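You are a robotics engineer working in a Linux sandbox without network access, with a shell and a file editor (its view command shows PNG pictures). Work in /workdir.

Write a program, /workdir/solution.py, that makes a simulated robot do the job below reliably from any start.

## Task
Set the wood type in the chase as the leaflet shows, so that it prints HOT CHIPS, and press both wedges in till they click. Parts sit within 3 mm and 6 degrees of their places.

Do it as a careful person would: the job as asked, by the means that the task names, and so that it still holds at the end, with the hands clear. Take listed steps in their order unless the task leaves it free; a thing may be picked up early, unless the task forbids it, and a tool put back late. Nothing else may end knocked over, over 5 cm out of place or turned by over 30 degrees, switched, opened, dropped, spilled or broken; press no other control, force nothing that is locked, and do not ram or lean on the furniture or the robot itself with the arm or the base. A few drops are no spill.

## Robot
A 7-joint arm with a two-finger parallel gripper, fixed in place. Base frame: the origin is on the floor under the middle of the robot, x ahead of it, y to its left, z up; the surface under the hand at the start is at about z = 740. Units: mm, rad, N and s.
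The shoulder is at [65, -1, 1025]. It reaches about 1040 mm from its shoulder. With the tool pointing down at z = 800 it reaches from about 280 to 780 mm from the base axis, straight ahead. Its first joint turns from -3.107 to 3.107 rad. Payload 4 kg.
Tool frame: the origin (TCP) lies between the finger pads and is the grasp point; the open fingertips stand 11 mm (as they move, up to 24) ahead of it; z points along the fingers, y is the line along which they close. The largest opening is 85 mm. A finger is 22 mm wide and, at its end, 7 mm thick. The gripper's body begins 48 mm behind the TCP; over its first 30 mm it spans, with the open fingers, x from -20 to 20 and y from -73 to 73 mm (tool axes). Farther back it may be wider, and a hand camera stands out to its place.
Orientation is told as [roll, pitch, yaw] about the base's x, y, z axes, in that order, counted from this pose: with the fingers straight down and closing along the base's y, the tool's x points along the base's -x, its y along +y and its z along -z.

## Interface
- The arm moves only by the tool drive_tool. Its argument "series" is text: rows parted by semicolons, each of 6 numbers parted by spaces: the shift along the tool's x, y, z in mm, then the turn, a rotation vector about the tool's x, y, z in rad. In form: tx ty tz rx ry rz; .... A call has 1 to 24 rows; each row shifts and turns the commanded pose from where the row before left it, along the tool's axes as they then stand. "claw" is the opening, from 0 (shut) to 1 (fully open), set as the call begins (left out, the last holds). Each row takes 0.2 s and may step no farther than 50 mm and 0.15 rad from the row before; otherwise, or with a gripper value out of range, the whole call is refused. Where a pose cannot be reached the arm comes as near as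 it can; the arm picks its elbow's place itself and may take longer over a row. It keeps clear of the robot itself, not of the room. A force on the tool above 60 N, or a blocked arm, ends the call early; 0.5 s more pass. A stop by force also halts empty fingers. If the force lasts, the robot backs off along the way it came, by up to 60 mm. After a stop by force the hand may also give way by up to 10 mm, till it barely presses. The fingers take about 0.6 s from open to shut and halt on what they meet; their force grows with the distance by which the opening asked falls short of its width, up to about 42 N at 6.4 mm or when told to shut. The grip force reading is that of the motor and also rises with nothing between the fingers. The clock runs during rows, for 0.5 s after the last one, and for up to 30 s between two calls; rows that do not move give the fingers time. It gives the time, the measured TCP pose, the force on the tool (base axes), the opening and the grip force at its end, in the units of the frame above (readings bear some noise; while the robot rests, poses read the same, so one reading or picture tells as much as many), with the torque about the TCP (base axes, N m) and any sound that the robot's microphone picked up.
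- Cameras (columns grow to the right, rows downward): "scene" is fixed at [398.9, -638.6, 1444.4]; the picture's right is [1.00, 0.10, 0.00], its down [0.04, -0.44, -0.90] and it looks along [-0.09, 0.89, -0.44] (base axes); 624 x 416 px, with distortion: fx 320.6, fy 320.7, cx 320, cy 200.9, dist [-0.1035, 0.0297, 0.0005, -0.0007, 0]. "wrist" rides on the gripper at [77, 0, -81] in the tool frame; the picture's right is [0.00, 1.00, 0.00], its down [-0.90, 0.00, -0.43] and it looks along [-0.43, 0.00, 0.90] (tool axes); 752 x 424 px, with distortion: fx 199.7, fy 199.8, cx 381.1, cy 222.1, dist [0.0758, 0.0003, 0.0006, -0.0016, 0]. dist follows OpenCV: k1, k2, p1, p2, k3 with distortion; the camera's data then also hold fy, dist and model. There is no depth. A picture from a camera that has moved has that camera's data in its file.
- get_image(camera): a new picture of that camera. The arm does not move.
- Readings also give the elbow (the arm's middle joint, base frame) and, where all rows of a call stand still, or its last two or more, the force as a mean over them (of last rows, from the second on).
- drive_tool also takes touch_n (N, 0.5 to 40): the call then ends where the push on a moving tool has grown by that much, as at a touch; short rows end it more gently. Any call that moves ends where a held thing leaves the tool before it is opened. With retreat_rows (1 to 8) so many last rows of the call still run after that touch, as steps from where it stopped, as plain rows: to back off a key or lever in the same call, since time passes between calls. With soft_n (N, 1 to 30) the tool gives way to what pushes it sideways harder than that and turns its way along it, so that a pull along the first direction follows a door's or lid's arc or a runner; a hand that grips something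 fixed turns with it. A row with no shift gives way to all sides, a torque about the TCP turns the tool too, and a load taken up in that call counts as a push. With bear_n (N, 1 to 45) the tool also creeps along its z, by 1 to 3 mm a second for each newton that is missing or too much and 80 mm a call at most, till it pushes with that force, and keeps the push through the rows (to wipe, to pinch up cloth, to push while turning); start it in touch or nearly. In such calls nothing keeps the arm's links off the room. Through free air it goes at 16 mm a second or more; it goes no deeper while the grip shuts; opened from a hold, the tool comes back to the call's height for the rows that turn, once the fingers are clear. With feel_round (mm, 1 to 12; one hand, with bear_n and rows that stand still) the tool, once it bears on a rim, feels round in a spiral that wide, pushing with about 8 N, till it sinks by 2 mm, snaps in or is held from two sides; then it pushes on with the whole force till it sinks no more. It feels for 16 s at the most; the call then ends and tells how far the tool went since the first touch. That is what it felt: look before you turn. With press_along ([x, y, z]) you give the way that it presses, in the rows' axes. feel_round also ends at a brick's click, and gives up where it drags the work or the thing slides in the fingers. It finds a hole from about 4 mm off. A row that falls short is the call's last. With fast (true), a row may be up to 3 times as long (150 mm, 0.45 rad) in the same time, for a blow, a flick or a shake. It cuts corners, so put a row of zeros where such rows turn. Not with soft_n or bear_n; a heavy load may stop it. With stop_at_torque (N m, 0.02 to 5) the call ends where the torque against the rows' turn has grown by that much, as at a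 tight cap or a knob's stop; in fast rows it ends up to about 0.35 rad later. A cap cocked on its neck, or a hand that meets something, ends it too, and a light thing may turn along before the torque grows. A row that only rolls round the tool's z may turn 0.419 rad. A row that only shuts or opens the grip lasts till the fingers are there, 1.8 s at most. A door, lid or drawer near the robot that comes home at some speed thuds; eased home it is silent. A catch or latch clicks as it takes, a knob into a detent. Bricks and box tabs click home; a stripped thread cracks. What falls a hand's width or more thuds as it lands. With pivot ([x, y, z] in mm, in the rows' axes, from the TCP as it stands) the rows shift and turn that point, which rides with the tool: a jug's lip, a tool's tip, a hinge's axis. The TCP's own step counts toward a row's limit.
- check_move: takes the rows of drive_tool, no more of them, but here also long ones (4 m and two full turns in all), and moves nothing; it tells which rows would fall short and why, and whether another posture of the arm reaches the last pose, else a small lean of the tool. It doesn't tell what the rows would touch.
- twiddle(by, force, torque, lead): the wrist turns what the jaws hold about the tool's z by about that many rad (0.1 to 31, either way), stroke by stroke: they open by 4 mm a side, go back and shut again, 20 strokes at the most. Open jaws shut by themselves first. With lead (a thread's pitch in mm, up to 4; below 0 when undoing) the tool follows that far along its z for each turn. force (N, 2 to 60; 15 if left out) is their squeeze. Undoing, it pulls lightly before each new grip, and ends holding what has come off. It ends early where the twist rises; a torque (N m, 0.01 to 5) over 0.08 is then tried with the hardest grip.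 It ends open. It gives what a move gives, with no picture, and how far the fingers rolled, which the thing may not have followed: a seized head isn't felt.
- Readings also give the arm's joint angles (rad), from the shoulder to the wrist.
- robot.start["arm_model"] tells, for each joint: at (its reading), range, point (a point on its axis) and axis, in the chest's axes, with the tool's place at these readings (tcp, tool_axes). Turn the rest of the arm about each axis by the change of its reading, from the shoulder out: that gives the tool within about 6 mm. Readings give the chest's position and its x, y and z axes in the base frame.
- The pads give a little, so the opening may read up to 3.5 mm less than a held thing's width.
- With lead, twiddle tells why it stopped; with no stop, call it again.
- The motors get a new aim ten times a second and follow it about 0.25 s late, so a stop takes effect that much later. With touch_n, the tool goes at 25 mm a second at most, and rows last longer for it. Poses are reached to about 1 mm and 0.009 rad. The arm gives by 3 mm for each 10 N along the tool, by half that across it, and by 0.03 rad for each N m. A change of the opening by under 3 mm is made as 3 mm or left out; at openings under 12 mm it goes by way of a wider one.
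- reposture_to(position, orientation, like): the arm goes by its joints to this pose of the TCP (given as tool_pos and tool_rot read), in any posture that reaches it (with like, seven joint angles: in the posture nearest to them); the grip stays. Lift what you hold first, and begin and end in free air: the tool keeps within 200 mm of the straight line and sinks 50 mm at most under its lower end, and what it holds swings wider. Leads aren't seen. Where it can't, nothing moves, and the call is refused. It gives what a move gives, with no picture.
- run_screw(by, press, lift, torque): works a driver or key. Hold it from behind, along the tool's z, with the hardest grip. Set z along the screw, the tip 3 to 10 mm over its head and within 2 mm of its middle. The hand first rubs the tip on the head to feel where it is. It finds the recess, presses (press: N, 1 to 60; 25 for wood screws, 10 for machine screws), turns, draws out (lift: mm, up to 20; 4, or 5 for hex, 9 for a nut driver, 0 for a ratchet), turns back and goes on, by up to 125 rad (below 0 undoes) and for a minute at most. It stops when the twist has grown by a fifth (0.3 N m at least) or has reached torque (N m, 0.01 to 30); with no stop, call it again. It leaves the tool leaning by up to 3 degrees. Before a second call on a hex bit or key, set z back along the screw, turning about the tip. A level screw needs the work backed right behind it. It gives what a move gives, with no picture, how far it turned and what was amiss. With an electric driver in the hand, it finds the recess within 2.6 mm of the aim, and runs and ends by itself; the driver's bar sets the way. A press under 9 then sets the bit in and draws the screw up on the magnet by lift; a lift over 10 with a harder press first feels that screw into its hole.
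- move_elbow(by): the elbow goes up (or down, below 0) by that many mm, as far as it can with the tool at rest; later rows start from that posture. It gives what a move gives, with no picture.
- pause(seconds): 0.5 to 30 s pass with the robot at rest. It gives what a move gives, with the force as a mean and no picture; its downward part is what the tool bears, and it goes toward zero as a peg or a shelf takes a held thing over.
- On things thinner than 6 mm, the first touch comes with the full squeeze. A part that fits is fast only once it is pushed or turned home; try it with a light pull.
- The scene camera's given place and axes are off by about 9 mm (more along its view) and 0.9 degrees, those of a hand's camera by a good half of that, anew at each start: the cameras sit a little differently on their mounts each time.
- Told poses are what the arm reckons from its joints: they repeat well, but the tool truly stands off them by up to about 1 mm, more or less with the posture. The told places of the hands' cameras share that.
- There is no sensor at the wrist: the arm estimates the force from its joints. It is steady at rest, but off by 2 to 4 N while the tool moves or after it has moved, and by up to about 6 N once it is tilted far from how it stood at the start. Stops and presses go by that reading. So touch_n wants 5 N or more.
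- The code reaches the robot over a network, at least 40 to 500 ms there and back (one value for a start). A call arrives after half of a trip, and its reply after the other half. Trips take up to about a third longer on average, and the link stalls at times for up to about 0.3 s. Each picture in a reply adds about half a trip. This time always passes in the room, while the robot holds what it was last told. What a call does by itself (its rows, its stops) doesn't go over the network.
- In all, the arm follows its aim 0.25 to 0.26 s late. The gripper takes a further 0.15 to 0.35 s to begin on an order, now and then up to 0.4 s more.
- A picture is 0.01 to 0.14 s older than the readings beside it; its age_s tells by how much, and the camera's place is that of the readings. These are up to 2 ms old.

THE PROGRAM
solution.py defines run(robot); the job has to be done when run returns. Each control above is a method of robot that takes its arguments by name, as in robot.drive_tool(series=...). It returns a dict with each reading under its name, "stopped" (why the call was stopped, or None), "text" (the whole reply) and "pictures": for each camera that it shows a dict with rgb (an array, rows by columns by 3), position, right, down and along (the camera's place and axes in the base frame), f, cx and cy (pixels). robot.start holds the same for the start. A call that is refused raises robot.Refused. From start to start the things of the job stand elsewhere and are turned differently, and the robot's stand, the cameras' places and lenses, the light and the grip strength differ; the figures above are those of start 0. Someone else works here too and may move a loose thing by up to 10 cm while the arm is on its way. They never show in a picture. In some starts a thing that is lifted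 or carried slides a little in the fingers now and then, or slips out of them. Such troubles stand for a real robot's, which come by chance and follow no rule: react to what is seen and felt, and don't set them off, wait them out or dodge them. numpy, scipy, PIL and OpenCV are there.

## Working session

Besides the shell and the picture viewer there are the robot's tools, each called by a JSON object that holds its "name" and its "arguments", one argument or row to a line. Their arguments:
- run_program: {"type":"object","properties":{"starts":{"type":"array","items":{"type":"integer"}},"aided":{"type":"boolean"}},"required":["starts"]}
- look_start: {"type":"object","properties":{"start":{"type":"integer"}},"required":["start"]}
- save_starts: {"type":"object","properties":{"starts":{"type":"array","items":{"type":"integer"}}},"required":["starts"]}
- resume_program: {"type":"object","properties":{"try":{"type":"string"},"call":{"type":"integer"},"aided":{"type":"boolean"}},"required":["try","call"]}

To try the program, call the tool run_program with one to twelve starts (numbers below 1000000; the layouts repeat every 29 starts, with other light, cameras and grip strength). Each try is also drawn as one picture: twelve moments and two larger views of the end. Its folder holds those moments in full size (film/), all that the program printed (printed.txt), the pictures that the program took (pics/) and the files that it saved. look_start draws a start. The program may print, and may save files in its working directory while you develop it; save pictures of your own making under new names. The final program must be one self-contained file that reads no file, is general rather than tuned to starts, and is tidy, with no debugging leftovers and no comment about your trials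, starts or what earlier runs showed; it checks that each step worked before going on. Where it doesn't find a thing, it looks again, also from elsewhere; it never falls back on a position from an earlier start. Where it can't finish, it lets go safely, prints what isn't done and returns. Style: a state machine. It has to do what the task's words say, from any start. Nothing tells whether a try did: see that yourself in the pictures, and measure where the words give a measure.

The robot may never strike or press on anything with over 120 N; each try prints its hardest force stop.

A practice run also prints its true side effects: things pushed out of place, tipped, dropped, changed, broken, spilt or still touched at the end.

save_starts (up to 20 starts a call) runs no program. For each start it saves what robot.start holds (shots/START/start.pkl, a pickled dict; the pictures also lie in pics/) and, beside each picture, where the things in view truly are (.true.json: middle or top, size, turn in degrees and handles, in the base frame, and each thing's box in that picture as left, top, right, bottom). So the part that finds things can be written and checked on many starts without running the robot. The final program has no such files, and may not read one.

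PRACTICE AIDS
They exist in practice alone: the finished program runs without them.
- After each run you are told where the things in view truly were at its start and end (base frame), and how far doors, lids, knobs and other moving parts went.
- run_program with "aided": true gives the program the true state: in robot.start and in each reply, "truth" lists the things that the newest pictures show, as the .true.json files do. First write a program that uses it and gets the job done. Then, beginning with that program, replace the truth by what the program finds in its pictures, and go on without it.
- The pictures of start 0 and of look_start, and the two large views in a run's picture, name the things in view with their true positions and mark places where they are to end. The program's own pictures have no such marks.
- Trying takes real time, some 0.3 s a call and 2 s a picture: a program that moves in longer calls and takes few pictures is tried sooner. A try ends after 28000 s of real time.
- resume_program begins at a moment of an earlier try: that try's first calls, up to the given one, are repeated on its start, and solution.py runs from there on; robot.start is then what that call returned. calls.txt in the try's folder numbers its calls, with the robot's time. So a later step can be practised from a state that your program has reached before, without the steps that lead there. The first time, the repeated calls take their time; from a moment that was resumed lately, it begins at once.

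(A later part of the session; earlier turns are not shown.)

```bash
cd /workdir; cat dev/src/90_main.py
```

```text
class State(Enum):
    STRAIGHTEN = auto()
    FIND_CHASE = auto()
    CALIBRATE = auto()
    SURVEY = auto()
    CHOOSE = auto()
    LOCATE = auto()
    SEARCH = auto()
    PICK = auto()
    SET_DOWN = auto()
    INSERT = auto()
    CHECK = auto()
    ADJUST = auto()
    PRESS = auto()
    REVIEW = auto()
    RECOVER = auto()
    GIVE_UP = auto()
    LEAVE = auto()
    DONE = auto()


class Typesetter:
    """The state machine. Each state is a method of its name, which gives the next state."""

    CARRY_HEIGHT, LOOKOUT_HEIGHT = 50.0, 380.0
    MOST_VISITS = {State.STRAIGHTEN: 4, State.SURVEY: 3, State.PRESS: 3, State.ADJUST: 5, State.RECOVER: 10}

    def __init__(self, robot):
        self.robot = robot
        self.arm = Arm(robot)
        self.mount_error = np.zeros(6)
        self.chase = self.leaflet = None
        self.drift = 0.0       # how far across the channels are felt from where they are seen
        self.sightings = []    # what the pictures showed of loose parts
        self.loose = {}        # the best of these, by kind
        self.placed = {}       # the parts in the chase, by kind
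        self.done = set()      # the kinds that were seen in their places
        self.clicked = set()   # the wedges that were heard to click
        self.failed = []       # tool poses at which the hand met something
        self.suspects = []     # places with something that may be a tumbled part
        self.kind = None       # the kind that the current step of the leaflet sets
        self.plan = None       # the grasp to make next
        self.grasp = None      # the grasp by which a part is held
        self.sought = None     # a kind to search for, and a place to begin
        self.found = None      # the part that the latest search found
        self.reviewed = True   # whether the chase was looked over since it last changed
        self.upset = False     # whether something has gone wrong since then
        self.visits = Counter()

    def run(self):
        state = State.STRAIGHTEN
        while state is not State.DONE:
            self.visits[state, self.kind] += 1
            if self.visits[state, self.kind] > self.MOST_VISITS.get(state, 25):
                state = State.GIVE_UP
            try:
                state = getattr(self, state.name.lower())()
            except (Trouble, self.robot.Refused, ValueError, cv2.error) as trouble:
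                print(f"{state.name}: {trouble}")
                state = {State.GIVE_UP: State.LEAVE, State.LEAVE: State.DONE}.get(state, State.RECOVER)
        left = [kind.name for kind in KINDS if not self.is_finished(kind)]
        print("Not done: " + ", ".join(left) if left else "The type is set and both wedges have clicked.")

    # Seeing

    @property
    def table(self):
        return self.chase.pos[2]

    def is_finished(self, kind):
        return kind in self.done and (kind in self.clicked or not kind.is_wedge)

    def look(self):
        picture = self.robot.get_image(camera="wrist")["pictures"]["wrist"]
        return View(picture, self.arm.pose, self.arm.opening, self.mount_error)

    def remember(self, sightings):
        self.sightings, self.loose = sightings, sort_out(sightings)

    def forget(self, part):
        """Drops the sightings of a part's kind, and those at its place."""
        self.remember([other for other in self.sightings if other.kind is not part.kind and not overlap(part, other)])

    def observe(self, view, around, radius):
        """The loose parts that a view shows around a place. The nearer and less hidden, the more weight they get."""
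        view.hide(self.leaflet.out(SHEET_POINTS))
        aside = [*self.placed.values(), *(part for part in self.loose.values() if not part.is_usual(self.table))]
        for part in aside:
            view.hide(part.corners)
        kinds = [kind for kind in KINDS if all(part.kind is not kind for part in aside)]
        found = [part for part in recognise(view, self.table, around, radius, kinds)
                 if part.score > 0.5 and (np.abs(self.chase.into(part.middle)[:2]) > PLATE_HALF).any()]
        for part in found:
            part.weight = (part.score * (1 + view.shows(part.pose.out(part.kind.core))) / 2
                           - np.linalg.norm(part.middle - view.camera.pos) / 1000)
        return found

    def look_round(self, place):
        views = []
        for stand in self.planner().stands_round(np.array([*place[:2], self.table + 20])):
            self.go_to(stand, claw=1.0)
            views.append(self.look())
            views[-1].hide(self.leaflet.out(SHEET_POINTS))
        return views

    def look_at_held(self):
        """Takes the held part's place in the hand anew from a picture, as it may have slid."""
        self.check_hold()
        view, kind = self.look(), self.grasp.part.kind
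        expected = Part(kind, view.tool * self.grasp.held, 1.0)
        across = view.tool.rot[:, 1]
        freedoms = np.array([[*np.cross(across, UP), 0, 0, 0], [0, 0, 0, *across]])
        seen = Part(kind, refine([close_patch(view, expected)], kind, expected.pose, freedoms)[0], 1.0)
        if np.linalg.norm(seen.middle - expected.middle) > 6 or seen.pose.angle_to(expected.pose) * kind.width > 5:
            raise Trouble(f"the {kind.name} has slid in the fingers")
        self.grasp.held = view.tool.inverse() * expected.pose.shifted(seen.middle - expected.middle)

    def off_place(self, part):
        """How far a part is from its place, or None if it doesn't stand in its channel the right way round."""
        along, across, height = self.chase.into(part.pose.pos) - place_of(part.kind)[1].pos
        turned = (part.pose.yaw - self.chase.yaw + 1) % (PI if part.kind.symmetric else 2 * PI) - 1
        if part.pose.rot[2, 2] < 0.995 or abs(height) > 3 or abs(across) > 2.2 or abs(turned) > 0.09:
            return None
        return abs(along)

    def look_in_chase(self, view, kind):
        """Fits a set part to a view. Gives how far it is from its place, or None if it isn't seen in its channel."""
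        last = self.placed[kind].pose
        patch = close_patch(view, self.placed[kind])
        starts = [Frame.flat([*last.pos[:2], self.table + FLOOR], last.yaw + way)
                  for way in ((0,) if kind.symmetric else (0, PI))]
        poses = [refine([patch], kind, start, ON_LEVEL, margin=1.0, top_only=True)[0] for start in starts]
        part = max((Part(kind, pose, patch.agreement(kind, pose, -1.0, top_only=True)) for pose in poses),
                   key=lambda part: part.score)
        off = self.off_place(part) if part.score > 0.45 else None
        if off is not None:
            self.placed[kind] = part
        return off

    # Moving

    def at_chase(self, x, y, z, yaw=0.0, pitch=0.0):
        return tool_frame(self.chase.out([x, y, z]), self.chase.yaw + yaw, pitch)

    def lookout(self, bearing):
        """A tool pose high over the table, from which the camera sees far to both sides."""
        place = self.arm.shoulder * [1, 1, 0] + 470 * heading(bearing) + (TABLE_GUESS + self.LOOKOUT_HEIGHT) * UP
        return tool_frame(place, bearing + PI)

    def over_place(self, kind, height):
        """The tool pose over a part's place, heading along the channel the way that is nearer."""
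        x, y, _ = place_of(kind)[1].pos
        return self.at_chase(x, y, height, PI * np.round(wrap(tool_angles(self.arm.aim)[2] - self.chase.yaw) / PI))

    def planner(self):
        return Planner(self.arm, self.chase, self.leaflet, self.loose, self.placed, self.failed)

    def raised(self, tool):
        """The pose over a tool pose at which the hand, and what it holds, pass over the parts."""
        points = np.vstack([box_points((-11, 11), (-45, 45), (0, 24), 100), HAND_BODY])
        if self.grasp:
            points = np.vstack([points, self.grasp.held.out(self.grasp.part.kind.box)])
        tops = [part.corners[:, 2].max() + 8 for part in self.loose.values()]
        return tool.shifted(UP * max(max(tops + [self.table + self.CARRY_HEIGHT]) - tool.out(points)[:, 2].min(), 0))

    def go_to(self, goal, **options):
        """Goes up, across and down to a pose, turning only well in front of the leaflet."""
        arm = self.arm
        start, end = self.raised(arm.aim), self.raised(goal)
        if np.linalg.norm(goal.pos - arm.aim.pos) < 15 and goal.angle_to(arm.aim) < 0.2:
            return arm.travel(goal, **options)
        if start.pos[2] > arm.aim.pos[2] + 3:
            arm.travel(start, step=25)
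        route = [end]
        if start.angle_to(end) > 0.2 or np.linalg.norm(start.pos - end.pos) > 60:
            gates = [pose.shifted(self.leaflet.rot[:, 1] * min(-85 - self.leaflet.into(pose.pos)[1], 0))
                     for pose in (start, end)]
            if max(pose.rot[2, 2] for pose in gates) > -0.97 and start.angle_to(end) > 0.2:
                height = max(start.pos[2], end.pos[2], self.table + 105)
                gates = [gate.shifted(UP * (height - gate.pos[2])) for gate in gates]
                middle = self.chase.into((gates[0].pos + gates[1].pos) / 2)
                hub = self.chase.out([np.clip(middle[0], -150, 150), np.clip(middle[1], -100, -40), middle[2]])
                gates[1:1] = [tool_frame(hub, tool_angles(gate)[2]) for gate in gates]
            route = gates + route
        arm.travel(*route, **options)
        if end.pos[2] > goal.pos[2] + 0.1:
            arm.travel(goal, step=20)

    def check_hold(self):
        if abs(self.arm.opening - self.grasp.width) > (3 if self.grasp.part.is_usual(self.table) else 7):
            raise Trouble(f"the {self.grasp.part.kind.name} is not in the grip as it should be")

    def has_lost_hold(self):
        """Gives the fingers time to shut on nothing."""
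        self.arm.rest(1.0)
        return self.arm.opening < 8

    def held_height(self):
        """How far the held part's foot is above the channel's floor."""
        return self.chase.into((self.arm.pose * self.grasp.held).pos)[2] - FLOOR

    def release(self, opening):
        self.arm.set_opening(opening)
        self.grasp = None
        self.arm.travel(self.arm.aim.shifted(UP * Grasp.HOVER), step=15)

    def in_channel(self, x, y, z, tilt=0.0):
        """The tool pose that puts the held part's near bottom edge at a place, y counted from the near wall."""
        kind = self.grasp.part.kind
        edge = Frame([x, place_of(kind)[0][0] + self.drift + y, z], turn("x", tilt))
        return self.chase * edge * Frame([0, kind.depth / 2, 0]) * self.grasp.held.inverse()

    def face_up_the_chase(self):
        """A part that looks the same both ways is taken to stand the way that saves turning."""
        grasp = self.grasp
        if grasp.part.kind.symmetric and abs(wrap(tool_angles(self.in_channel(0, 0, 0))[2] - grasp.yaw)) > PI / 2:
            grasp.held = grasp.held * Frame.flat([0, 0, 0], PI)

    def leave_in_chase(self):
        kind = self.grasp.part.kind
        self.check_hold()
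        self.placed[kind] = Part(kind, self.arm.pose * self.grasp.held, 1.0)
        self.drift = np.clip(self.chase.into(self.placed[kind].pose.pos)[1] - place_of(kind)[1].pos[1], -2, 2)
        self.reviewed = False
        self.release(self.grasp.width + 5)

    # The states

    def straighten(self):
        """Lifts the hand over everything on the table and takes the arm out of any twisted posture."""
        arm = self.arm
        arm.move(arm.aim.shifted(UP * (TABLE_GUESS + self.LOOKOUT_HEIGHT - arm.aim.pos[2])), claw=1.0)
        for swing in (0, 0.3, -0.3, 0.6, -0.6):
            if arm.straighten_to(self.lookout(arm.bearing(arm.pose.pos) + swing)):
                break
        return State.FIND_CHASE

    def find_chase(self):
        first = self.arm.bearing(self.arm.pose.pos)
        for swing in (0, -0.4, -0.8, 0, 0.4, 0.8):
            self.arm.travel(self.lookout(first + swing))
            score, self.chase = spot_chase(self.look(), TABLE_GUESS)
            if score > 0.55:
                return State.CALIBRATE
        raise Trouble("the chase is not in sight")

    def calibrate(self):
        """Views the chase from all sides, which fixes its place and the camera's place on the hand."""
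        views, self.mount_error = [], np.zeros(6)
        self.arm.travel(self.at_chase(0, -30, 300, 0.5), claw=1.0)
        for stand in ((0, -20, 200, 0.5), (0, 0, 100, 0.9), (0, 0, 100, 0), (-60, -10, 95, 0), (50, 0, 110, 0, 0.4),
                      (0, 0, 100, -PI / 2), (-90, -30, 150, -PI / 2), (90, -30, 150, -PI / 2),
                      (0, 0, 100, -PI), (60, -10, 95, -PI), (30, 0, 130, -PI, -0.35)):
            self.arm.travel(self.at_chase(*stand))
            views.append(self.look())
            if len(views) == 1:
                self.chase = spot_chase(views[0], TABLE_GUESS)[1]
            if len(views) in (1, 3, 6, 11):
                self.chase, self.mount_error, shares = fit_chase(views, self.chase, self.mount_error, (8, 5, 3, 2))
                if np.median(shares) < 0.5:
                    raise Trouble("the chase's edges don't match")
        return State.SURVEY

    def survey(self):
        """Looks over the whole work area for the leaflet and the loose parts."""
        stands = [(x, -80, 190, -PI / 2, 0) for x in (-270, -90, 90, 270)]
        stands += [(x, 20, 190, -PI / 2, 0.5) for x in (270, 90, -90, -270)]
        middles = self.chase.out([[x, 110 if pitch else -90, 0] for x, _, _, _, pitch in stands])
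        views = []
        for stand in stands:
            (self.go_to if self.leaflet else self.arm.travel)(self.at_chase(*stand), claw=1.0)
            views.append(self.look())
        for pair in (views[5:7], views[4:6], views[6:8]):
            if not self.leaflet:
                leaflet, score = spot_leaflet(pair, self.chase)
                self.leaflet = leaflet if score > 0.6 else None
        if not self.leaflet:
            raise Trouble("the leaflet is not in sight")
        self.remember([])
        self.remember([part for view, middle in zip(views, middles) for part in self.observe(view, middle, 180)])
        self.suspects = [self.chase.pos]
        for view, middle in zip(views, middles):
            for part in self.loose.values():
                view.hide(part.corners)
            self.suspects += [place for place, _, _ in blobs(view, self.table, middle, 180)
                              if all(np.linalg.norm(place - other) > 60 for other in self.suspects)]
        return State.CHOOSE

    def choose(self):
        """Takes up the leaflet's next step, but first clears away a part that has landed on something.

        The chase is looked over before a wedge, after a mishap and at the end."""
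        for part in self.loose.values():
            if not part.lies_flat(self.table):
                self.kind = part.kind
                return State.LOCATE
        kind = next((kind for kind in KINDS if not self.is_finished(kind)), None)
        if not self.reviewed and (self.upset or kind is None or kind.is_wedge and kind not in self.placed):
            return State.REVIEW
        if kind is None:
            return State.LEAVE
        self.kind = kind
        if kind not in self.placed:
            return State.LOCATE
        return State.PRESS if kind in self.done else State.CHECK

    def locate(self):
        """Plans a grasp and looks from just above it, till the plan fits what the look shows."""
        fresh = []
        for _ in range(6):
            if self.kind not in self.loose:
                if not self.suspects:
                    return State.SURVEY
                self.sought = (self.kind, self.suspects.pop())
                return State.SEARCH
            self.plan = self.planner().grasp_for(self.kind)
            if not self.plan:
                part = self.loose[self.kind]
                if part is self.found:
                    raise Trouble(f"the {self.kind.name} can't be reached")
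                break
            part, above = self.plan.part, self.plan.above
            if part is not self.found and not part.is_usual(self.table):
                break
            if (part in fresh and part.score > 0.66
                    and np.linalg.norm(above.pos - self.arm.aim.pos) < 12 and above.angle_to(self.arm.aim) < 0.2):
                return State.PICK
            self.go_to(above, claw=min(self.plan.opening + 12, FULL_OPENING) / FULL_OPENING)
            if not part.is_usual(self.table):
                return State.PICK
            view = self.look()
            fresh = self.observe(view, part.middle, 105)
            self.remember(fresh + [old for old in self.sightings if np.linalg.norm(old.middle - part.middle) > 90
                                   or old is not part and view.shows(old.pose.out(old.kind.core)) < 0.8])
            if part.kind not in self.loose:
                break
        self.sought = (part.kind, part.middle)
        return State.SEARCH

    def search(self):
        """Looks from three sides for a part that may have been moved, or have tumbled or landed on something."""
        kind, place = self.sought
        self.remember([part for part in self.sightings if part.kind is not kind])
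        views = self.look_round(place)
        if len(views) < 2:
            return State.CHOOSE
        part = find_anywhere(views, kind, [*self.placed.values(), *self.loose.values()], place, self.table)
        if part.score > 0.25 and np.linalg.norm((part.middle - place)[:2]) > 45:
            self.sought = (kind, part.middle)
            return State.SEARCH
        if part.score < 0.45:
            return State.CHOOSE
        off = self.off_place(part)
        if off is not None and off < 2.5:
            self.placed[kind] = part
            self.done.add(kind)
        else:
            self.found = part.laid_on(self.table) if part.lies_flat(self.table) else part
            self.found.weight = 2.0
            self.remember(self.sightings + [self.found])
        return State.CHOOSE

    def pick(self):
        arm, grasp = self.arm, self.plan
        self.found = None
        arm.travel(grasp.tool.shifted(UP * 30), claw=grasp.opening / FULL_OPENING, step=6)
        if not arm.move(grasp.tool, step=5, touch_n=10):
            self.failed.append(grasp.tool)
            raise Trouble(f"the fingers met something on their way to the {grasp.part.kind.name}")
        arm.set_opening(0)
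        across = arm.pose.rot[:, 1]
        grasp.held = arm.pose.inverse() * grasp.gripped.shifted(across * (across @ (arm.pose.pos - grasp.part.middle)))
        self.grasp = grasp
        try:
            self.check_hold()
        except Trouble:
            self.release(grasp.opening)
            raise
        self.forget(grasp.part)
        self.placed.pop(grasp.part.kind, None)
        self.clicked.discard(grasp.part.kind)
        return {"insert": State.INSERT, "adjust": State.ADJUST}.get(grasp.purpose, State.SET_DOWN)

    def set_down(self):
        """Sets the held part on a free place, tipped by a quarter turn if it was taken for that."""
        arm, grasp = self.arm, self.grasp
        tool = self.planner().free_place(grasp)
        self.go_to(tool.shifted(UP * 40))
        if arm.move(tool.shifted(UP * 6), step=5, touch_n=8):
            arm.move(tool.shifted(-UP * 4), step=1.2, touch_n=6)
        if self.has_lost_hold():
            raise Trouble(f"the {grasp.part.kind.name} has slipped out")
        if arm.pose.pos[2] > tool.pos[2] + 12 and not grasp.was_blocked:
            grasp.was_blocked = True
            self.failed.append(tool)
            raise Trouble("the place on the table isn't free")
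        part = Part(grasp.part.kind, tool * grasp.held, 1.0)
        self.release(grasp.opening)
        self.remember(self.sightings + [part])
        if grasp.part.is_usual(self.table) and not self.upset:
            return State.LOCATE
        self.sought = (part.kind, part.middle)
        return State.SEARCH

    def insert(self):
        """Enters a block with its near edge first, rights it at the wall and slides it to its place.

        A wedge finds its way by its taper."""
        arm, kind, at = self.arm, self.kind, self.in_channel
        x = place_of(kind)[1].pos[0]
        self.face_up_the_chase()
        if kind.is_wedge:
            clicks = arm.clicks
            for aside, push in ((0.3, 14), (1.0, 22)):
                self.go_to(at(x + aside, 0.5, RIM + 18))
                self.look_at_held()
                arm.move(at(x + aside, 0.5, FLOOR), step=3, touch_n=push)
                if self.held_height() < 6:
                    break
            if arm.clicks > clicks:
                self.clicked.add(kind)
        else:
            tilt, entry = 6.0 / kind.depth, x + 5
            self.go_to(at(entry, 2.7, RIM + 16, tilt))
            self.look_at_held()
            if not arm.move(at(entry, 2.7, RIM - 3.2, tilt), step=4, touch_n=10):
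                raise Trouble(f"the {kind.name} met something on its way into the channel")
            righting = ((0, tilt), (0, 0.7 * tilt), (-0.2, 0.3 * tilt), (-0.3, 0))
            arm.drive([at(entry, y, RIM - 3.2, angle) for y, angle in righting])
            self.check_hold()
            arm.move(at(entry, 0.5, FLOOR + 1.8), step=2.5, touch_n=15)
        self.check_hold()
        if self.held_height() > 6:
            # The next tries go to either side of this one.
            self.drift += (-1, -1, 2)[self.visits[State.INSERT, kind] % 3]
            raise Trouble(f"the {kind.name} does not go down into the channel")
        if not kind.is_wedge:
            arm.move(at(x, 0.5, FLOOR + 1.2), step=2, touch_n=10)
        self.leave_in_chase()
        return State.CHECK

    def check(self):
        """Looks closely whether the current part sits in its place."""
        kind = self.kind
        stand = self.over_place(kind, 90)
        if np.linalg.norm(stand.pos - self.arm.aim.pos) > 15:
            self.go_to(stand, claw=(kind.depth + 5) / FULL_OPENING)
        off = self.look_in_chase(self.look(), kind)
        if off is None:
            self.sought, self.upset = (kind, self.placed.pop(kind).middle), True
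            return State.SEARCH
        locked = line_of(kind)[1][-1] in self.clicked
        if off > (2.5 if kind.is_wedge or self.visits[State.ADJUST, kind] > 1 else 1.4) and not locked:
            self.plan = Grasp(self.placed[kind], "adjust", stand.rot[:, 1], 0.0, Grasp.CHASE_DEPTH, slack=6)
            return State.PICK
        self.done.add(kind)
        return State.CHOOSE

    def adjust(self):
        """Slides the held part along its channel to its place."""
        x = place_of(self.kind)[1].pos[0]
        self.face_up_the_chase()
        now = self.chase.into((self.arm.aim * self.grasp.held).pos)[0]
        self.arm.move(self.in_channel(now, 0.5, FLOOR + 3), self.in_channel(x, 0.5, FLOOR + 3),
                      self.in_channel(x, 0.5, FLOOR + 1), step=1.5, touch_n=12)
        self.leave_in_chase()
        return State.CHECK

    def press(self):
        """Presses the wedge with the shut fingertips, each time harder, till it clicks."""
        arm, kind = self.arm, self.kind
        top = FLOOR + kind.height + tip_reach(0)
        self.go_to(self.over_place(kind, top + 28), claw=0.0)
        clicks = arm.clicks
        arm.move(self.over_place(kind, top + 5), step=5, touch_n=10)
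        for beyond in (14, 22, 30):
            if arm.clicks == clicks:
                arm.move(self.over_place(kind, top - beyond), step=2, touch_n=35)
        if arm.clicks > clicks:
            self.clicked.add(kind)
        self.reviewed = False
        arm.travel(self.over_place(kind, top + 30), step=10)
        if kind not in self.clicked:
            self.done.discard(kind)
            raise Trouble(f"the {kind.name} has not clicked")
        return State.CHOOSE

    def review(self):
        """Looks over all the set parts. Those that seem out of place are checked again."""
        if self.placed:
            self.go_to(self.at_chase(0, -45, 125, -PI / 2), claw=1.0)
            view = self.look()
            for kind in list(self.placed):
                off = self.look_in_chase(view, kind)
                if off is None or off > 2:
                    self.done.discard(kind)
        self.reviewed, self.upset = True, False
        return State.CHOOSE

    def recover(self):
        """Lifts the hand clear. A part that is still held is set down, and one that has slipped out is searched for."""
        arm, grasp = self.arm, self.grasp
        if not self.leaflet:
            return State.STRAIGHTEN
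        self.reviewed, self.upset = False, True
        if grasp and self.has_lost_hold():
            self.grasp, self.sought, self.suspects = None, (grasp.part.kind, arm.pose.out(UP * 20)), []
        arm.travel(self.raised(arm.aim), step=15)
        if self.grasp:
            grasp.purpose = "shift"
            return State.SET_DOWN
        return State.SEARCH if grasp else State.CHOOSE

    def give_up(self):
        """Lowers what is held till it rests on something, and lets go."""
        arm = self.arm
        if self.grasp:
            arm.move(arm.aim.shifted(UP * (self.table - arm.aim.pos[2])), step=3, touch_n=8)
            self.release(self.grasp.opening)
        return State.LEAVE

    def leave(self):
        if self.leaflet:
            self.go_to(self.at_chase(0, -60, 200, -PI / 2), claw=1.0)
        return State.DONE


def run(robot):
    Typesetter(robot).run()
```

```bash
cd /workdir; cat dev/src/30_view.py dev/src/40_chase.py dev/src/45_leaflet.py dev/src/50_shapes.py
```

```text
class View:
    """One picture of the wrist camera, with the pose that it was taken from."""

    def __init__(self, picture, tool, opening, mount_error):
        self.rgb = np.asarray(picture["rgb"], np.float32) / 255
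        self.grey = cv2.GaussianBlur(self.rgb.mean(2), (0, 0), 0.5)
        axes = np.array([picture["right"], picture["down"], picture["along"]], float).T
        self.told = Frame(picture["position"], Rotation.from_matrix(axes).as_matrix())
        self.camera = self.told.nudged(mount_error)
        self.focal = np.array([picture["f"], picture.get("fy", picture["f"])])
        self.centre = np.array([picture["cx"], picture["cy"]])
        self.dist = np.array(picture.get("dist", np.zeros(5)), float)
        self.tool, self.opening = tool, opening
        self.clear = self.unhidden()
        colour_maps(self)

    def project(self, points, camera=None):
        local = (camera or self.camera).into(points)
        depth = np.maximum(local[..., 2], 1e-3)
        x, y = np.clip(local[..., 0] / depth, -3, 3), np.clip(local[..., 1] / depth, -3, 3)
        k1, k2, p1, p2, k3 = self.dist
        r2 = x * x + y * y
        gain = 1 + r2 * (k1 + r2 * (k2 + r2 * k3))
        bent = [x * gain + 2 * p1 * x * y + p2 * (r2 + 2 * x * x), y * gain + p1 * (r2 + 2 * y * y) + 2 * p2 * x * y]
        return np.stack(bent, -1) * self.focal + self.centre

    def unhidden(self):
        """1 where the hand does not hide the room."""
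        mask = np.ones(self.grey.shape, np.uint8)
        tip, inner = tip_reach(self.opening), self.opening / 2
        for side in (-1, 1):
            for half_x, (near, far), (low, high) in ((12, (inner - 1, inner + 9), (tip - 38, tip + 1)),
                                                     (13, (inner, inner + 16), (tip - 38, tip - 10)),
                                                     (20, (min(inner, 10), 75), (-60, tip - 40))):
                corners = [[x, side * y, z] for x in (-half_x, half_x) for y in (near, far) for z in (low, high)]
                outline = cv2.convexHull(self.project(self.tool.out(corners)).round().astype(np.int32))
                cv2.fillConvexPoly(mask, outline, 0)
        return mask

    def hide(self, points):
        """Leaves out whatever lies behind or within a body that has these points all over it."""
        points = points[self.camera.into(points)[:, 2] > 10]
        if len(points) > 2:
            cv2.fillConvexPoly(self.clear, cv2.convexHull(self.project(points).round().astype(np.int32)), 0)

    def shows(self, points):
        """The share of the points that are in plain view."""
        return self.sample(self.clear, points[None]).mean()

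    def sample(self, image, points):
        """The image at points of the room (rows by columns by 3); 0 outside the picture."""
        pixels = self.project(points).astype(np.float32)
        return cv2.remap(image, pixels[..., 0], pixels[..., 1], cv2.INTER_LINEAR)

    def find_edges(self, image, points, tangents, normals, reach):
        """Looks up to reach pixels across each model edge for the steepest rise along its normal.

        Gives the pixels found, the directions across, and the size of each rise (0: none)."""
        pixels = self.project(points)
        along = self.project(points + 0.5 * tangents) - pixels
        along /= np.linalg.norm(along, axis=1, keepdims=True) + 1e-9
        across = np.c_[-along[:, 1], along[:, 0]]
        across *= np.sign(((self.project(points + 0.5 * normals) - pixels) * across).sum(1))[:, None]
        steps = np.arange(-reach - 1, reach + 1.01, 0.25)
        grid = (pixels[:, None, None] + steps[:, None, None] * across[:, None, None]
                + np.arange(-1.5, 2)[:, None] * along[:, None, None])
        where = [grid[..., 1], grid[..., 0]]
        profile = map_coordinates(image, where, order=1).mean(2)
        seen = map_coordinates(self.clear, where, order=0).all((1, 2))
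        rise = profile[:, 8:] - profile[:, :-8]
        best, peak = rise.argmax(1), rise.max(1)
        weight = np.clip(rise - 0.6 * peak[:, None], 0, None) * (abs(np.arange(rise.shape[1]) - best[:, None]) < 8)
        offset = weight @ steps[4:-4] / (weight.sum(1) + 1e-9)
        return pixels + across * offset[:, None], across, peak * seen * (best > 0) * (best < rise.shape[1] - 1)


def plane_grid(frame, half_x, half_y, pitch):
    """Points on a frame's x-y plane: columns go along x, rows along y."""
    x, y = np.meshgrid(np.arange(-half_x, half_x + pitch / 2, pitch), np.arange(-half_y, half_y + pitch / 2, pitch))
    return frame.out(np.stack([x, y, np.zeros_like(x)], -1))


def spot_chase(view, table):
    """The best match of the dark frame in a picture: its score and pose."""
    pitch, half = 3.0, 126.0
    below = Frame([*view.camera.pos[:2], table + RIM])
    grid = plane_grid(below, 540, 540, pitch)
    seen = (view.sample(view.clear.astype(np.float32), grid) > 0.99).astype(np.float32)
    image = np.log(view.sample(view.grey, grid) + 0.05) * seen
    best = (-1.0, None)
    for yaw in np.radians(np.arange(0, 360, 4)):
        x, y, _ = np.moveaxis(Frame.flat([0, 0, 0], yaw).into(plane_grid(Frame([0, 0, 0]), half, half, pitch)), -1, 0)
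        channel = (abs(x) < INNER_HALF_LENGTH - 3) & np.any([(y > a + 1) & (y < b - 1) for a, b in (NARROW, WIDE)], 0)
        dark = ((abs(x) < OUTER_HALF[0]) & (abs(y) < OUTER_HALF[1]) & ~channel).astype(np.float32)
        window = ((abs(x) < OUTER_HALF[0] + 10) & (abs(y) < OUTER_HALF[1] + 10)).astype(np.float32)
        count, total, squares, dark_count, dark_total = (
            cv2.matchTemplate(a, b, cv2.TM_CCORR)
            for a, b in ((seen, window), (image, window), (image ** 2, window), (seen, dark), (image, dark)))
        enough = count > 0.7 * window.sum()
        count = np.maximum(count, 1)
        spread = (np.maximum(squares - total ** 2 / count, 0.02 * count)
                  * np.maximum(dark_count - dark_count ** 2 / count, 1))
        score = enough * (dark_count * total / count - dark_total) / np.sqrt(spread)
        row, column = np.unravel_index(score.argmax(), score.shape)
        if score[row, column] > best[0]:
            middle = grid[row + window.shape[0] // 2, column + window.shape[1] // 2]
            best = (score[row, column], Frame.flat([*middle[:2], table], yaw))
    return best


def chase_edges(eye):
    """Points, tangents and normals of the chase's dark-to-bright edges seen from eye (chase frame)."""
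    inner, (outer_x, outer_y) = INNER_HALF_LENGTH, OUTER_HALF
    sides = [((-outer_x, s * outer_y), (outer_x, s * outer_y), (0, s)) for s in (-1, 1)]
    sides += [((s * outer_x, -outer_y), (s * outer_x, outer_y), (s, 0)) for s in (-1, 1)]
    for low, high in (NARROW, WIDE):
        sides += [((-inner, low), (inner, low), (0, 1)), ((-inner, high), (inner, high), (0, -1)),
                  ((-inner, low), (-inner, high), (1, 0)), ((inner, low), (inner, high), (-1, 0))]
    rows = []
    for start, end, normal in np.array(sides, float):
        height = FLOOR if (eye[:2] - start) @ normal > 0 else RIM
        for share in np.linspace(0.12, 0.88, 20 if normal[1] else 8):
            rows.append([[*(start + (end - start) * share), height], [normal[1], -normal[0], 0], [*normal, 0]])
    return np.moveaxis(np.array(rows), 1, 0)


def fit_chase(views, chase, mount_error, reaches):
    """Fits the chase's pose and the error of the camera's mount to the edges in the views.

    Gives both, and for each view the share of the edge points that agree."""
    def unpack(values):
        return Frame.flat(chase.pos + values[:3], chase.yaw + values[3] / 100), values[4:]

    def misses(values):
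        frame, error = unpack(values)
        return [((view.project(frame.out(points), view.told.nudged(error)) - pixels) * across).sum(1)
                for view, points, pixels, across, _ in found]

    def residuals(values):
        return np.concatenate(misses(values) + [values[4:7] / 60, values[7:] / 6, values[2:3] / 10])

    values = np.r_[np.zeros(4), mount_error]
    for reach in reaches:
        frame, error = unpack(values)
        found = []
        for view in views:
            view.camera = view.told.nudged(error)
            view.clear = view.unhidden()
            points, tangents, normals = chase_edges(frame.into(view.camera.pos))
            pixels, across, rise = view.find_edges(view.grey, frame.out(points), tangents @ frame.rot.T,
                                                   normals @ frame.rot.T, reach)
            good = rise > 0.05
            found.append((view, points[good], pixels[good], across[good], len(points)))
        values = least_squares(residuals, values, loss="cauchy", f_scale=reach / 5).x
    frame, error = unpack(values)
    for view in views:
        view.camera = view.told.nudged(error)
    return frame, error, [(abs(miss) < 1).sum() / entry[4] for miss, entry in zip(misses(values), found)]


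# The leaflet leans back on its stand. Its frame: origin in the middle of its foot, x along it, y behind it.
SHEET = Frame([0, 0, 0], turn("x", np.radians(60)))
SHEET_HALF_WIDTH, SHEET_LENGTH = 210.0, 304.0
SHEET_POINTS = SHEET.out([[x, y, 0] for x in np.linspace(-SHEET_HALF_WIDTH, SHEET_HALF_WIDTH, 15)
                          for y in np.linspace(10, SHEET_LENGTH, 15)])
SHEET_DARK = (((49, 19), (151, 19), (151, 82), (49, 82)), ((-154, 40), (-58, 22), (-48, 75), (-143, 90)))
SHEET_BLANK = (((-202, 12), (-172, 12), (-160, 96), (-202, 96)), ((-40, 12), (32, 12), (32, 92), (-30, 92)),
               ((169, 12), (205, 12), (205, 96), (169, 96)), ((105, 104), (205, 104), (205, 180), (105, 180)),
               ((-150, 8), (170, 8), (170, 11), (-150, 11)), ((-110, 95), (0, 88), (0, 96), (-110, 99)))


def spot_leaflet(views, chase):
    """The pose of the leaflet behind the chase, from its two dark drawings on white, and the match's score."""
    shares = np.stack(np.meshgrid(np.linspace(0, 1, 6), np.linspace(0, 1, 4)), -1).reshape(-1, 2, 1)
    u, v = shares[:, 0], shares[:, 1]
    spots = np.vstack([(a * (1 - u) + b * u) * (1 - v) + (d * (1 - u) + c * u) * v
                       for a, b, c, d in np.array(SHEET_DARK + SHEET_BLANK, float)])
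    spots = SHEET.out(np.c_[spots, np.zeros(len(spots))])
    blank = (np.arange(len(spots)) >= len(SHEET_DARK) * len(shares)).astype(np.float32)
    images = [np.dstack([cv2.GaussianBlur(view.rgb[..., 2], (0, 0), 1.5), view.clear.astype(np.float32)])
              for view in views]
    best, score = np.array([0.0, 190.0, 0.0]), -1.0
    for span, step in (((200, 110, 0.42), (10, 10, 0.06)), ((12, 12, 0.08), (2, 2, 0.01))):
        xs, ys, yaws = (middle + np.arange(-half, half + pitch / 2, pitch)
                        for middle, half, pitch in zip(best, span, step))
        shifts = np.array([[x, y, 0] for x in xs for y in ys])
        score = -1.0
        for yaw in yaws:
            points = chase.out(shifts[:, None] + spots @ turn("z", yaw).T)
            total = np.zeros(len(shifts))
            for view, image in zip(views, images):
                value, seen = np.moveaxis(view.sample(image, points), -1, 0)
                seen = seen > 0.99
                count = np.maximum(seen.sum(1, keepdims=True), 1)
                a, b = ((row - (row * seen).sum(1, keepdims=True) / count) * seen for row in (value, blank))
                total += (a * b).sum(1) / np.sqrt(((a * a).sum(1) + 0.2) * ((b * b).sum(1) + 2)) * count[:, 0]
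            total /= len(views) * len(spots)
            if total.max() > score:
                score, best = total.max(), np.array([*shifts[total.argmax(), :2], yaw])
    return chase * Frame.flat([*best[:2], 0], best[2]), score


def bar(left, right, low, high):
    return np.array([[left, low], [right, low], [right, high], [left, high]], float)


def arc(x, y, half_x, half_y, start, end):
    angles = np.radians(np.linspace(start, end, 14))
    return np.c_[x + half_x * np.cos(angles), y + half_y * np.sin(angles)]


def stroke(width, *pieces):
    """The outline of a pen stroke along the pieces."""
    line = np.vstack(pieces)
    lengths = np.r_[0, np.linalg.norm(np.diff(line, axis=0), axis=1).cumsum()]
    along = np.gradient(line, lengths, axis=0, edge_order=2)
    aside = along[:, ::-1] * [-1, 1] * width / 2 / np.linalg.norm(along, axis=1, keepdims=True)
    return np.vstack([line + aside, (line - aside)[::-1]])


def triangle(x, sign):
    return np.array([[x - 10.5, -4.0], [x + 10.5, -4.0], [x + 10.5, -2.6], [x + 1, 14.2], [x - 1, 14.2],
                     [x - 10.5, -2.6]]) * [1, sign]


class Kind:
    """The shape of a part. Its frame lies in the middle of its foot, x along the line, y across, z up."""

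    def __init__(self, name, width, depth, ink, glyph=(), symmetric=False):
        self.name, self.width, self.depth, self.ink = name, width, depth, ink
        self.glyph, self.symmetric = glyph, symmetric
        self.is_wedge = ink == "orange"
        self.usual_rests = ("side", "upright") if self.is_wedge else ("upright",)
        self.height = WEDGE_HEIGHT if self.is_wedge else TYPE_HEIGHT
        levels = [(0, 0, 0), (BODY_HEIGHT, 0, 0)]
        if self.is_wedge:
            levels = [(0, *TAPER_INSET), (TAPER_HEIGHT, 0, 0), (WEDGE_HEIGHT, 0, 0)]
        rings = [np.c_[bar(dx - width / 2, width / 2 - dx, dy - depth / 2, depth / 2 - dy), np.full(4, z)]
                 for z, dx, dy in levels]
        self.corners = np.vstack(rings)
        sides = [[low[i], low[(i + 1) % 4], high[(i + 1) % 4], high[i]]
                 for low, high in zip(rings, rings[1:]) for i in range(4)]
        self.faces = np.array([rings[-1], rings[0][::-1]] + sides)
        self.normals = np.cross(self.faces[:, 1] - self.faces[:, 0], self.faces[:, 2] - self.faces[:, 0])
        self.box = np.array([[x, y, z] for x, y in bar(-width / 2, width / 2, -depth / 2, depth / 2)
                             for z in (0, self.height)])
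        self.middle = UP * self.height / 2
        self.core = self.middle + np.vstack([share * (self.box - self.middle) for share in (0, 0.35, 0.7)])


TYPE_HEIGHT, BODY_HEIGHT = 22.8, 20.6
WEDGE_HEIGHT, TAPER_HEIGHT, TAPER_INSET = 34.0, 8.0, (3.6, 1.5)
PICTURE = Kind("picture block", 70, 30, "red", [triangle(-21, 1), triangle(0, -1), triangle(21, 1)])
SMALL_T = Kind("small T", 24, 30, "red", [bar(-10, 10, 7.6, 12.5), bar(-2.7, 2.7, -12.5, 8)])
SMALL_O = Kind("small O", 26, 30, "red", symmetric=True,
               glyph=[stroke(5.2, arc(0, 1.5, 8.4, 8.4, 0, 180), arc(0, -1.5, 8.4, 8.4, 180, 360), [[8.4, 3]])])
SMALL_H = Kind("small H", 28, 30, "red", symmetric=True,
               glyph=[bar(-12, -6.6, -12.5, 12.5), bar(6.6, 12, -12.5, 12.5), bar(-7, 7, -2.3, 2.3)])
LARGE_S = Kind("large S", 29, 46, "black", symmetric=True,
               glyph=[stroke(6.9, arc(0, 8.4, 8.3, 8.4, 160, -84), arc(0, -8.4, 8.3, 8.4, 96, 340))])
LARGE_P = Kind("large P", 31, 46, "black", [bar(5.5, 13.5, -20.5, 20.5),
                                            stroke(7.2, [[7, 16.9]], arc(0, 7.1, 9.8, 9.8, 90, 270), [[7, -2.7]])])
LARGE_I = Kind("large I", 18, 46, "black", symmetric=True, glyph=[bar(-4.8, 4.8, -20.5, 20.5)])
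LARGE_H = Kind("large H", 36, 46, "black", symmetric=True,
               glyph=[bar(-16, -8, -20.5, 20.5), bar(8, 16, -20.5, 20.5), bar(-9, 9, -3.4, 3.4)])
LARGE_C = Kind("large C", 33, 46, "black",
               glyph=[stroke(7.5, arc(0, 6, 10.8, 10.8, 172, 0), arc(0, -6, 10.8, 10.8, 0, -172))])
SHORT_WEDGE = Kind("short wedge", 16, 30, "orange", symmetric=True)
LONG_WEDGE = Kind("long wedge", 16, 46, "orange", symmetric=True)

# The leaflet's steps: each line from left to right as it lies in the chase, mirrored, its wedge last.
LINES = ((NARROW, (PICTURE, SMALL_T, SMALL_O, SMALL_H, SHORT_WEDGE)),
         (WIDE, (LARGE_S, LARGE_P, LARGE_I, LARGE_H, LARGE_C, LONG_WEDGE)))
KINDS = [kind for _, line in LINES for kind in line]

# How a part can rest, as the turn that takes it there from upright.
RESTS = {"upright": np.eye(3), "side": turn("y", PI / 2), "other side": turn("y", -PI / 2),
         "end": turn("x", PI / 2), "other end": turn("x", -PI / 2), "head": turn("y", PI)}


def resting(kind, rest, spot, yaw):
    """The pose of a part that rests with its middle over a spot."""
    rot = turn("z", yaw) @ RESTS[rest]
    return Frame(spot - rot @ kind.middle * [1, 1, 0] - UP * (kind.box @ rot[2]).min(), rot)


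class Part:
    """A part as it was seen."""

    def __init__(self, kind, pose, score):
        self.kind, self.pose, self.score, self.weight = kind, pose, score, score
        self.middle, self.corners = pose.out(kind.middle), pose.out(kind.box)
        self.rest = max(RESTS, key=lambda rest: RESTS[rest][2] @ pose.rot[2])

    def contains(self, points, margin=0.0):
        half = self.kind.box.max(0) - self.kind.middle
        return (np.abs(self.pose.into(points) - self.kind.middle) < half + margin).all(-1)

    def lies_flat(self, height):
        """Whether it rests on a face at this height."""
        return np.abs(self.pose.rot[2]).max() > 0.99 and abs(self.corners[:, 2].min() - height) < 4

    def is_usual(self, table):
        return self.lies_flat(table) and self.rest.replace("other ", "") in self.kind.usual_rests

    def levelled(self):
        """The least turn that brings it flat on a face."""
        up = self.pose.rot @ RESTS[self.rest][2]
        axis = np.cross(up, UP)
        return Rotation.from_rotvec(axis / np.sinc(np.arccos(min(up[2], 1)) / PI)).as_matrix()

    def laid_on(self, height):
        """The same part, flat on a face at this height."""
        level = Part(self.kind, Frame(self.pose.pos, self.levelled() @ self.pose.rot), self.score)
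        shift = (self.middle - level.middle) * [1, 1, 0] + UP * (height - level.corners[:, 2].min())
        return Part(self.kind, level.pose.shifted(shift), self.score)
```

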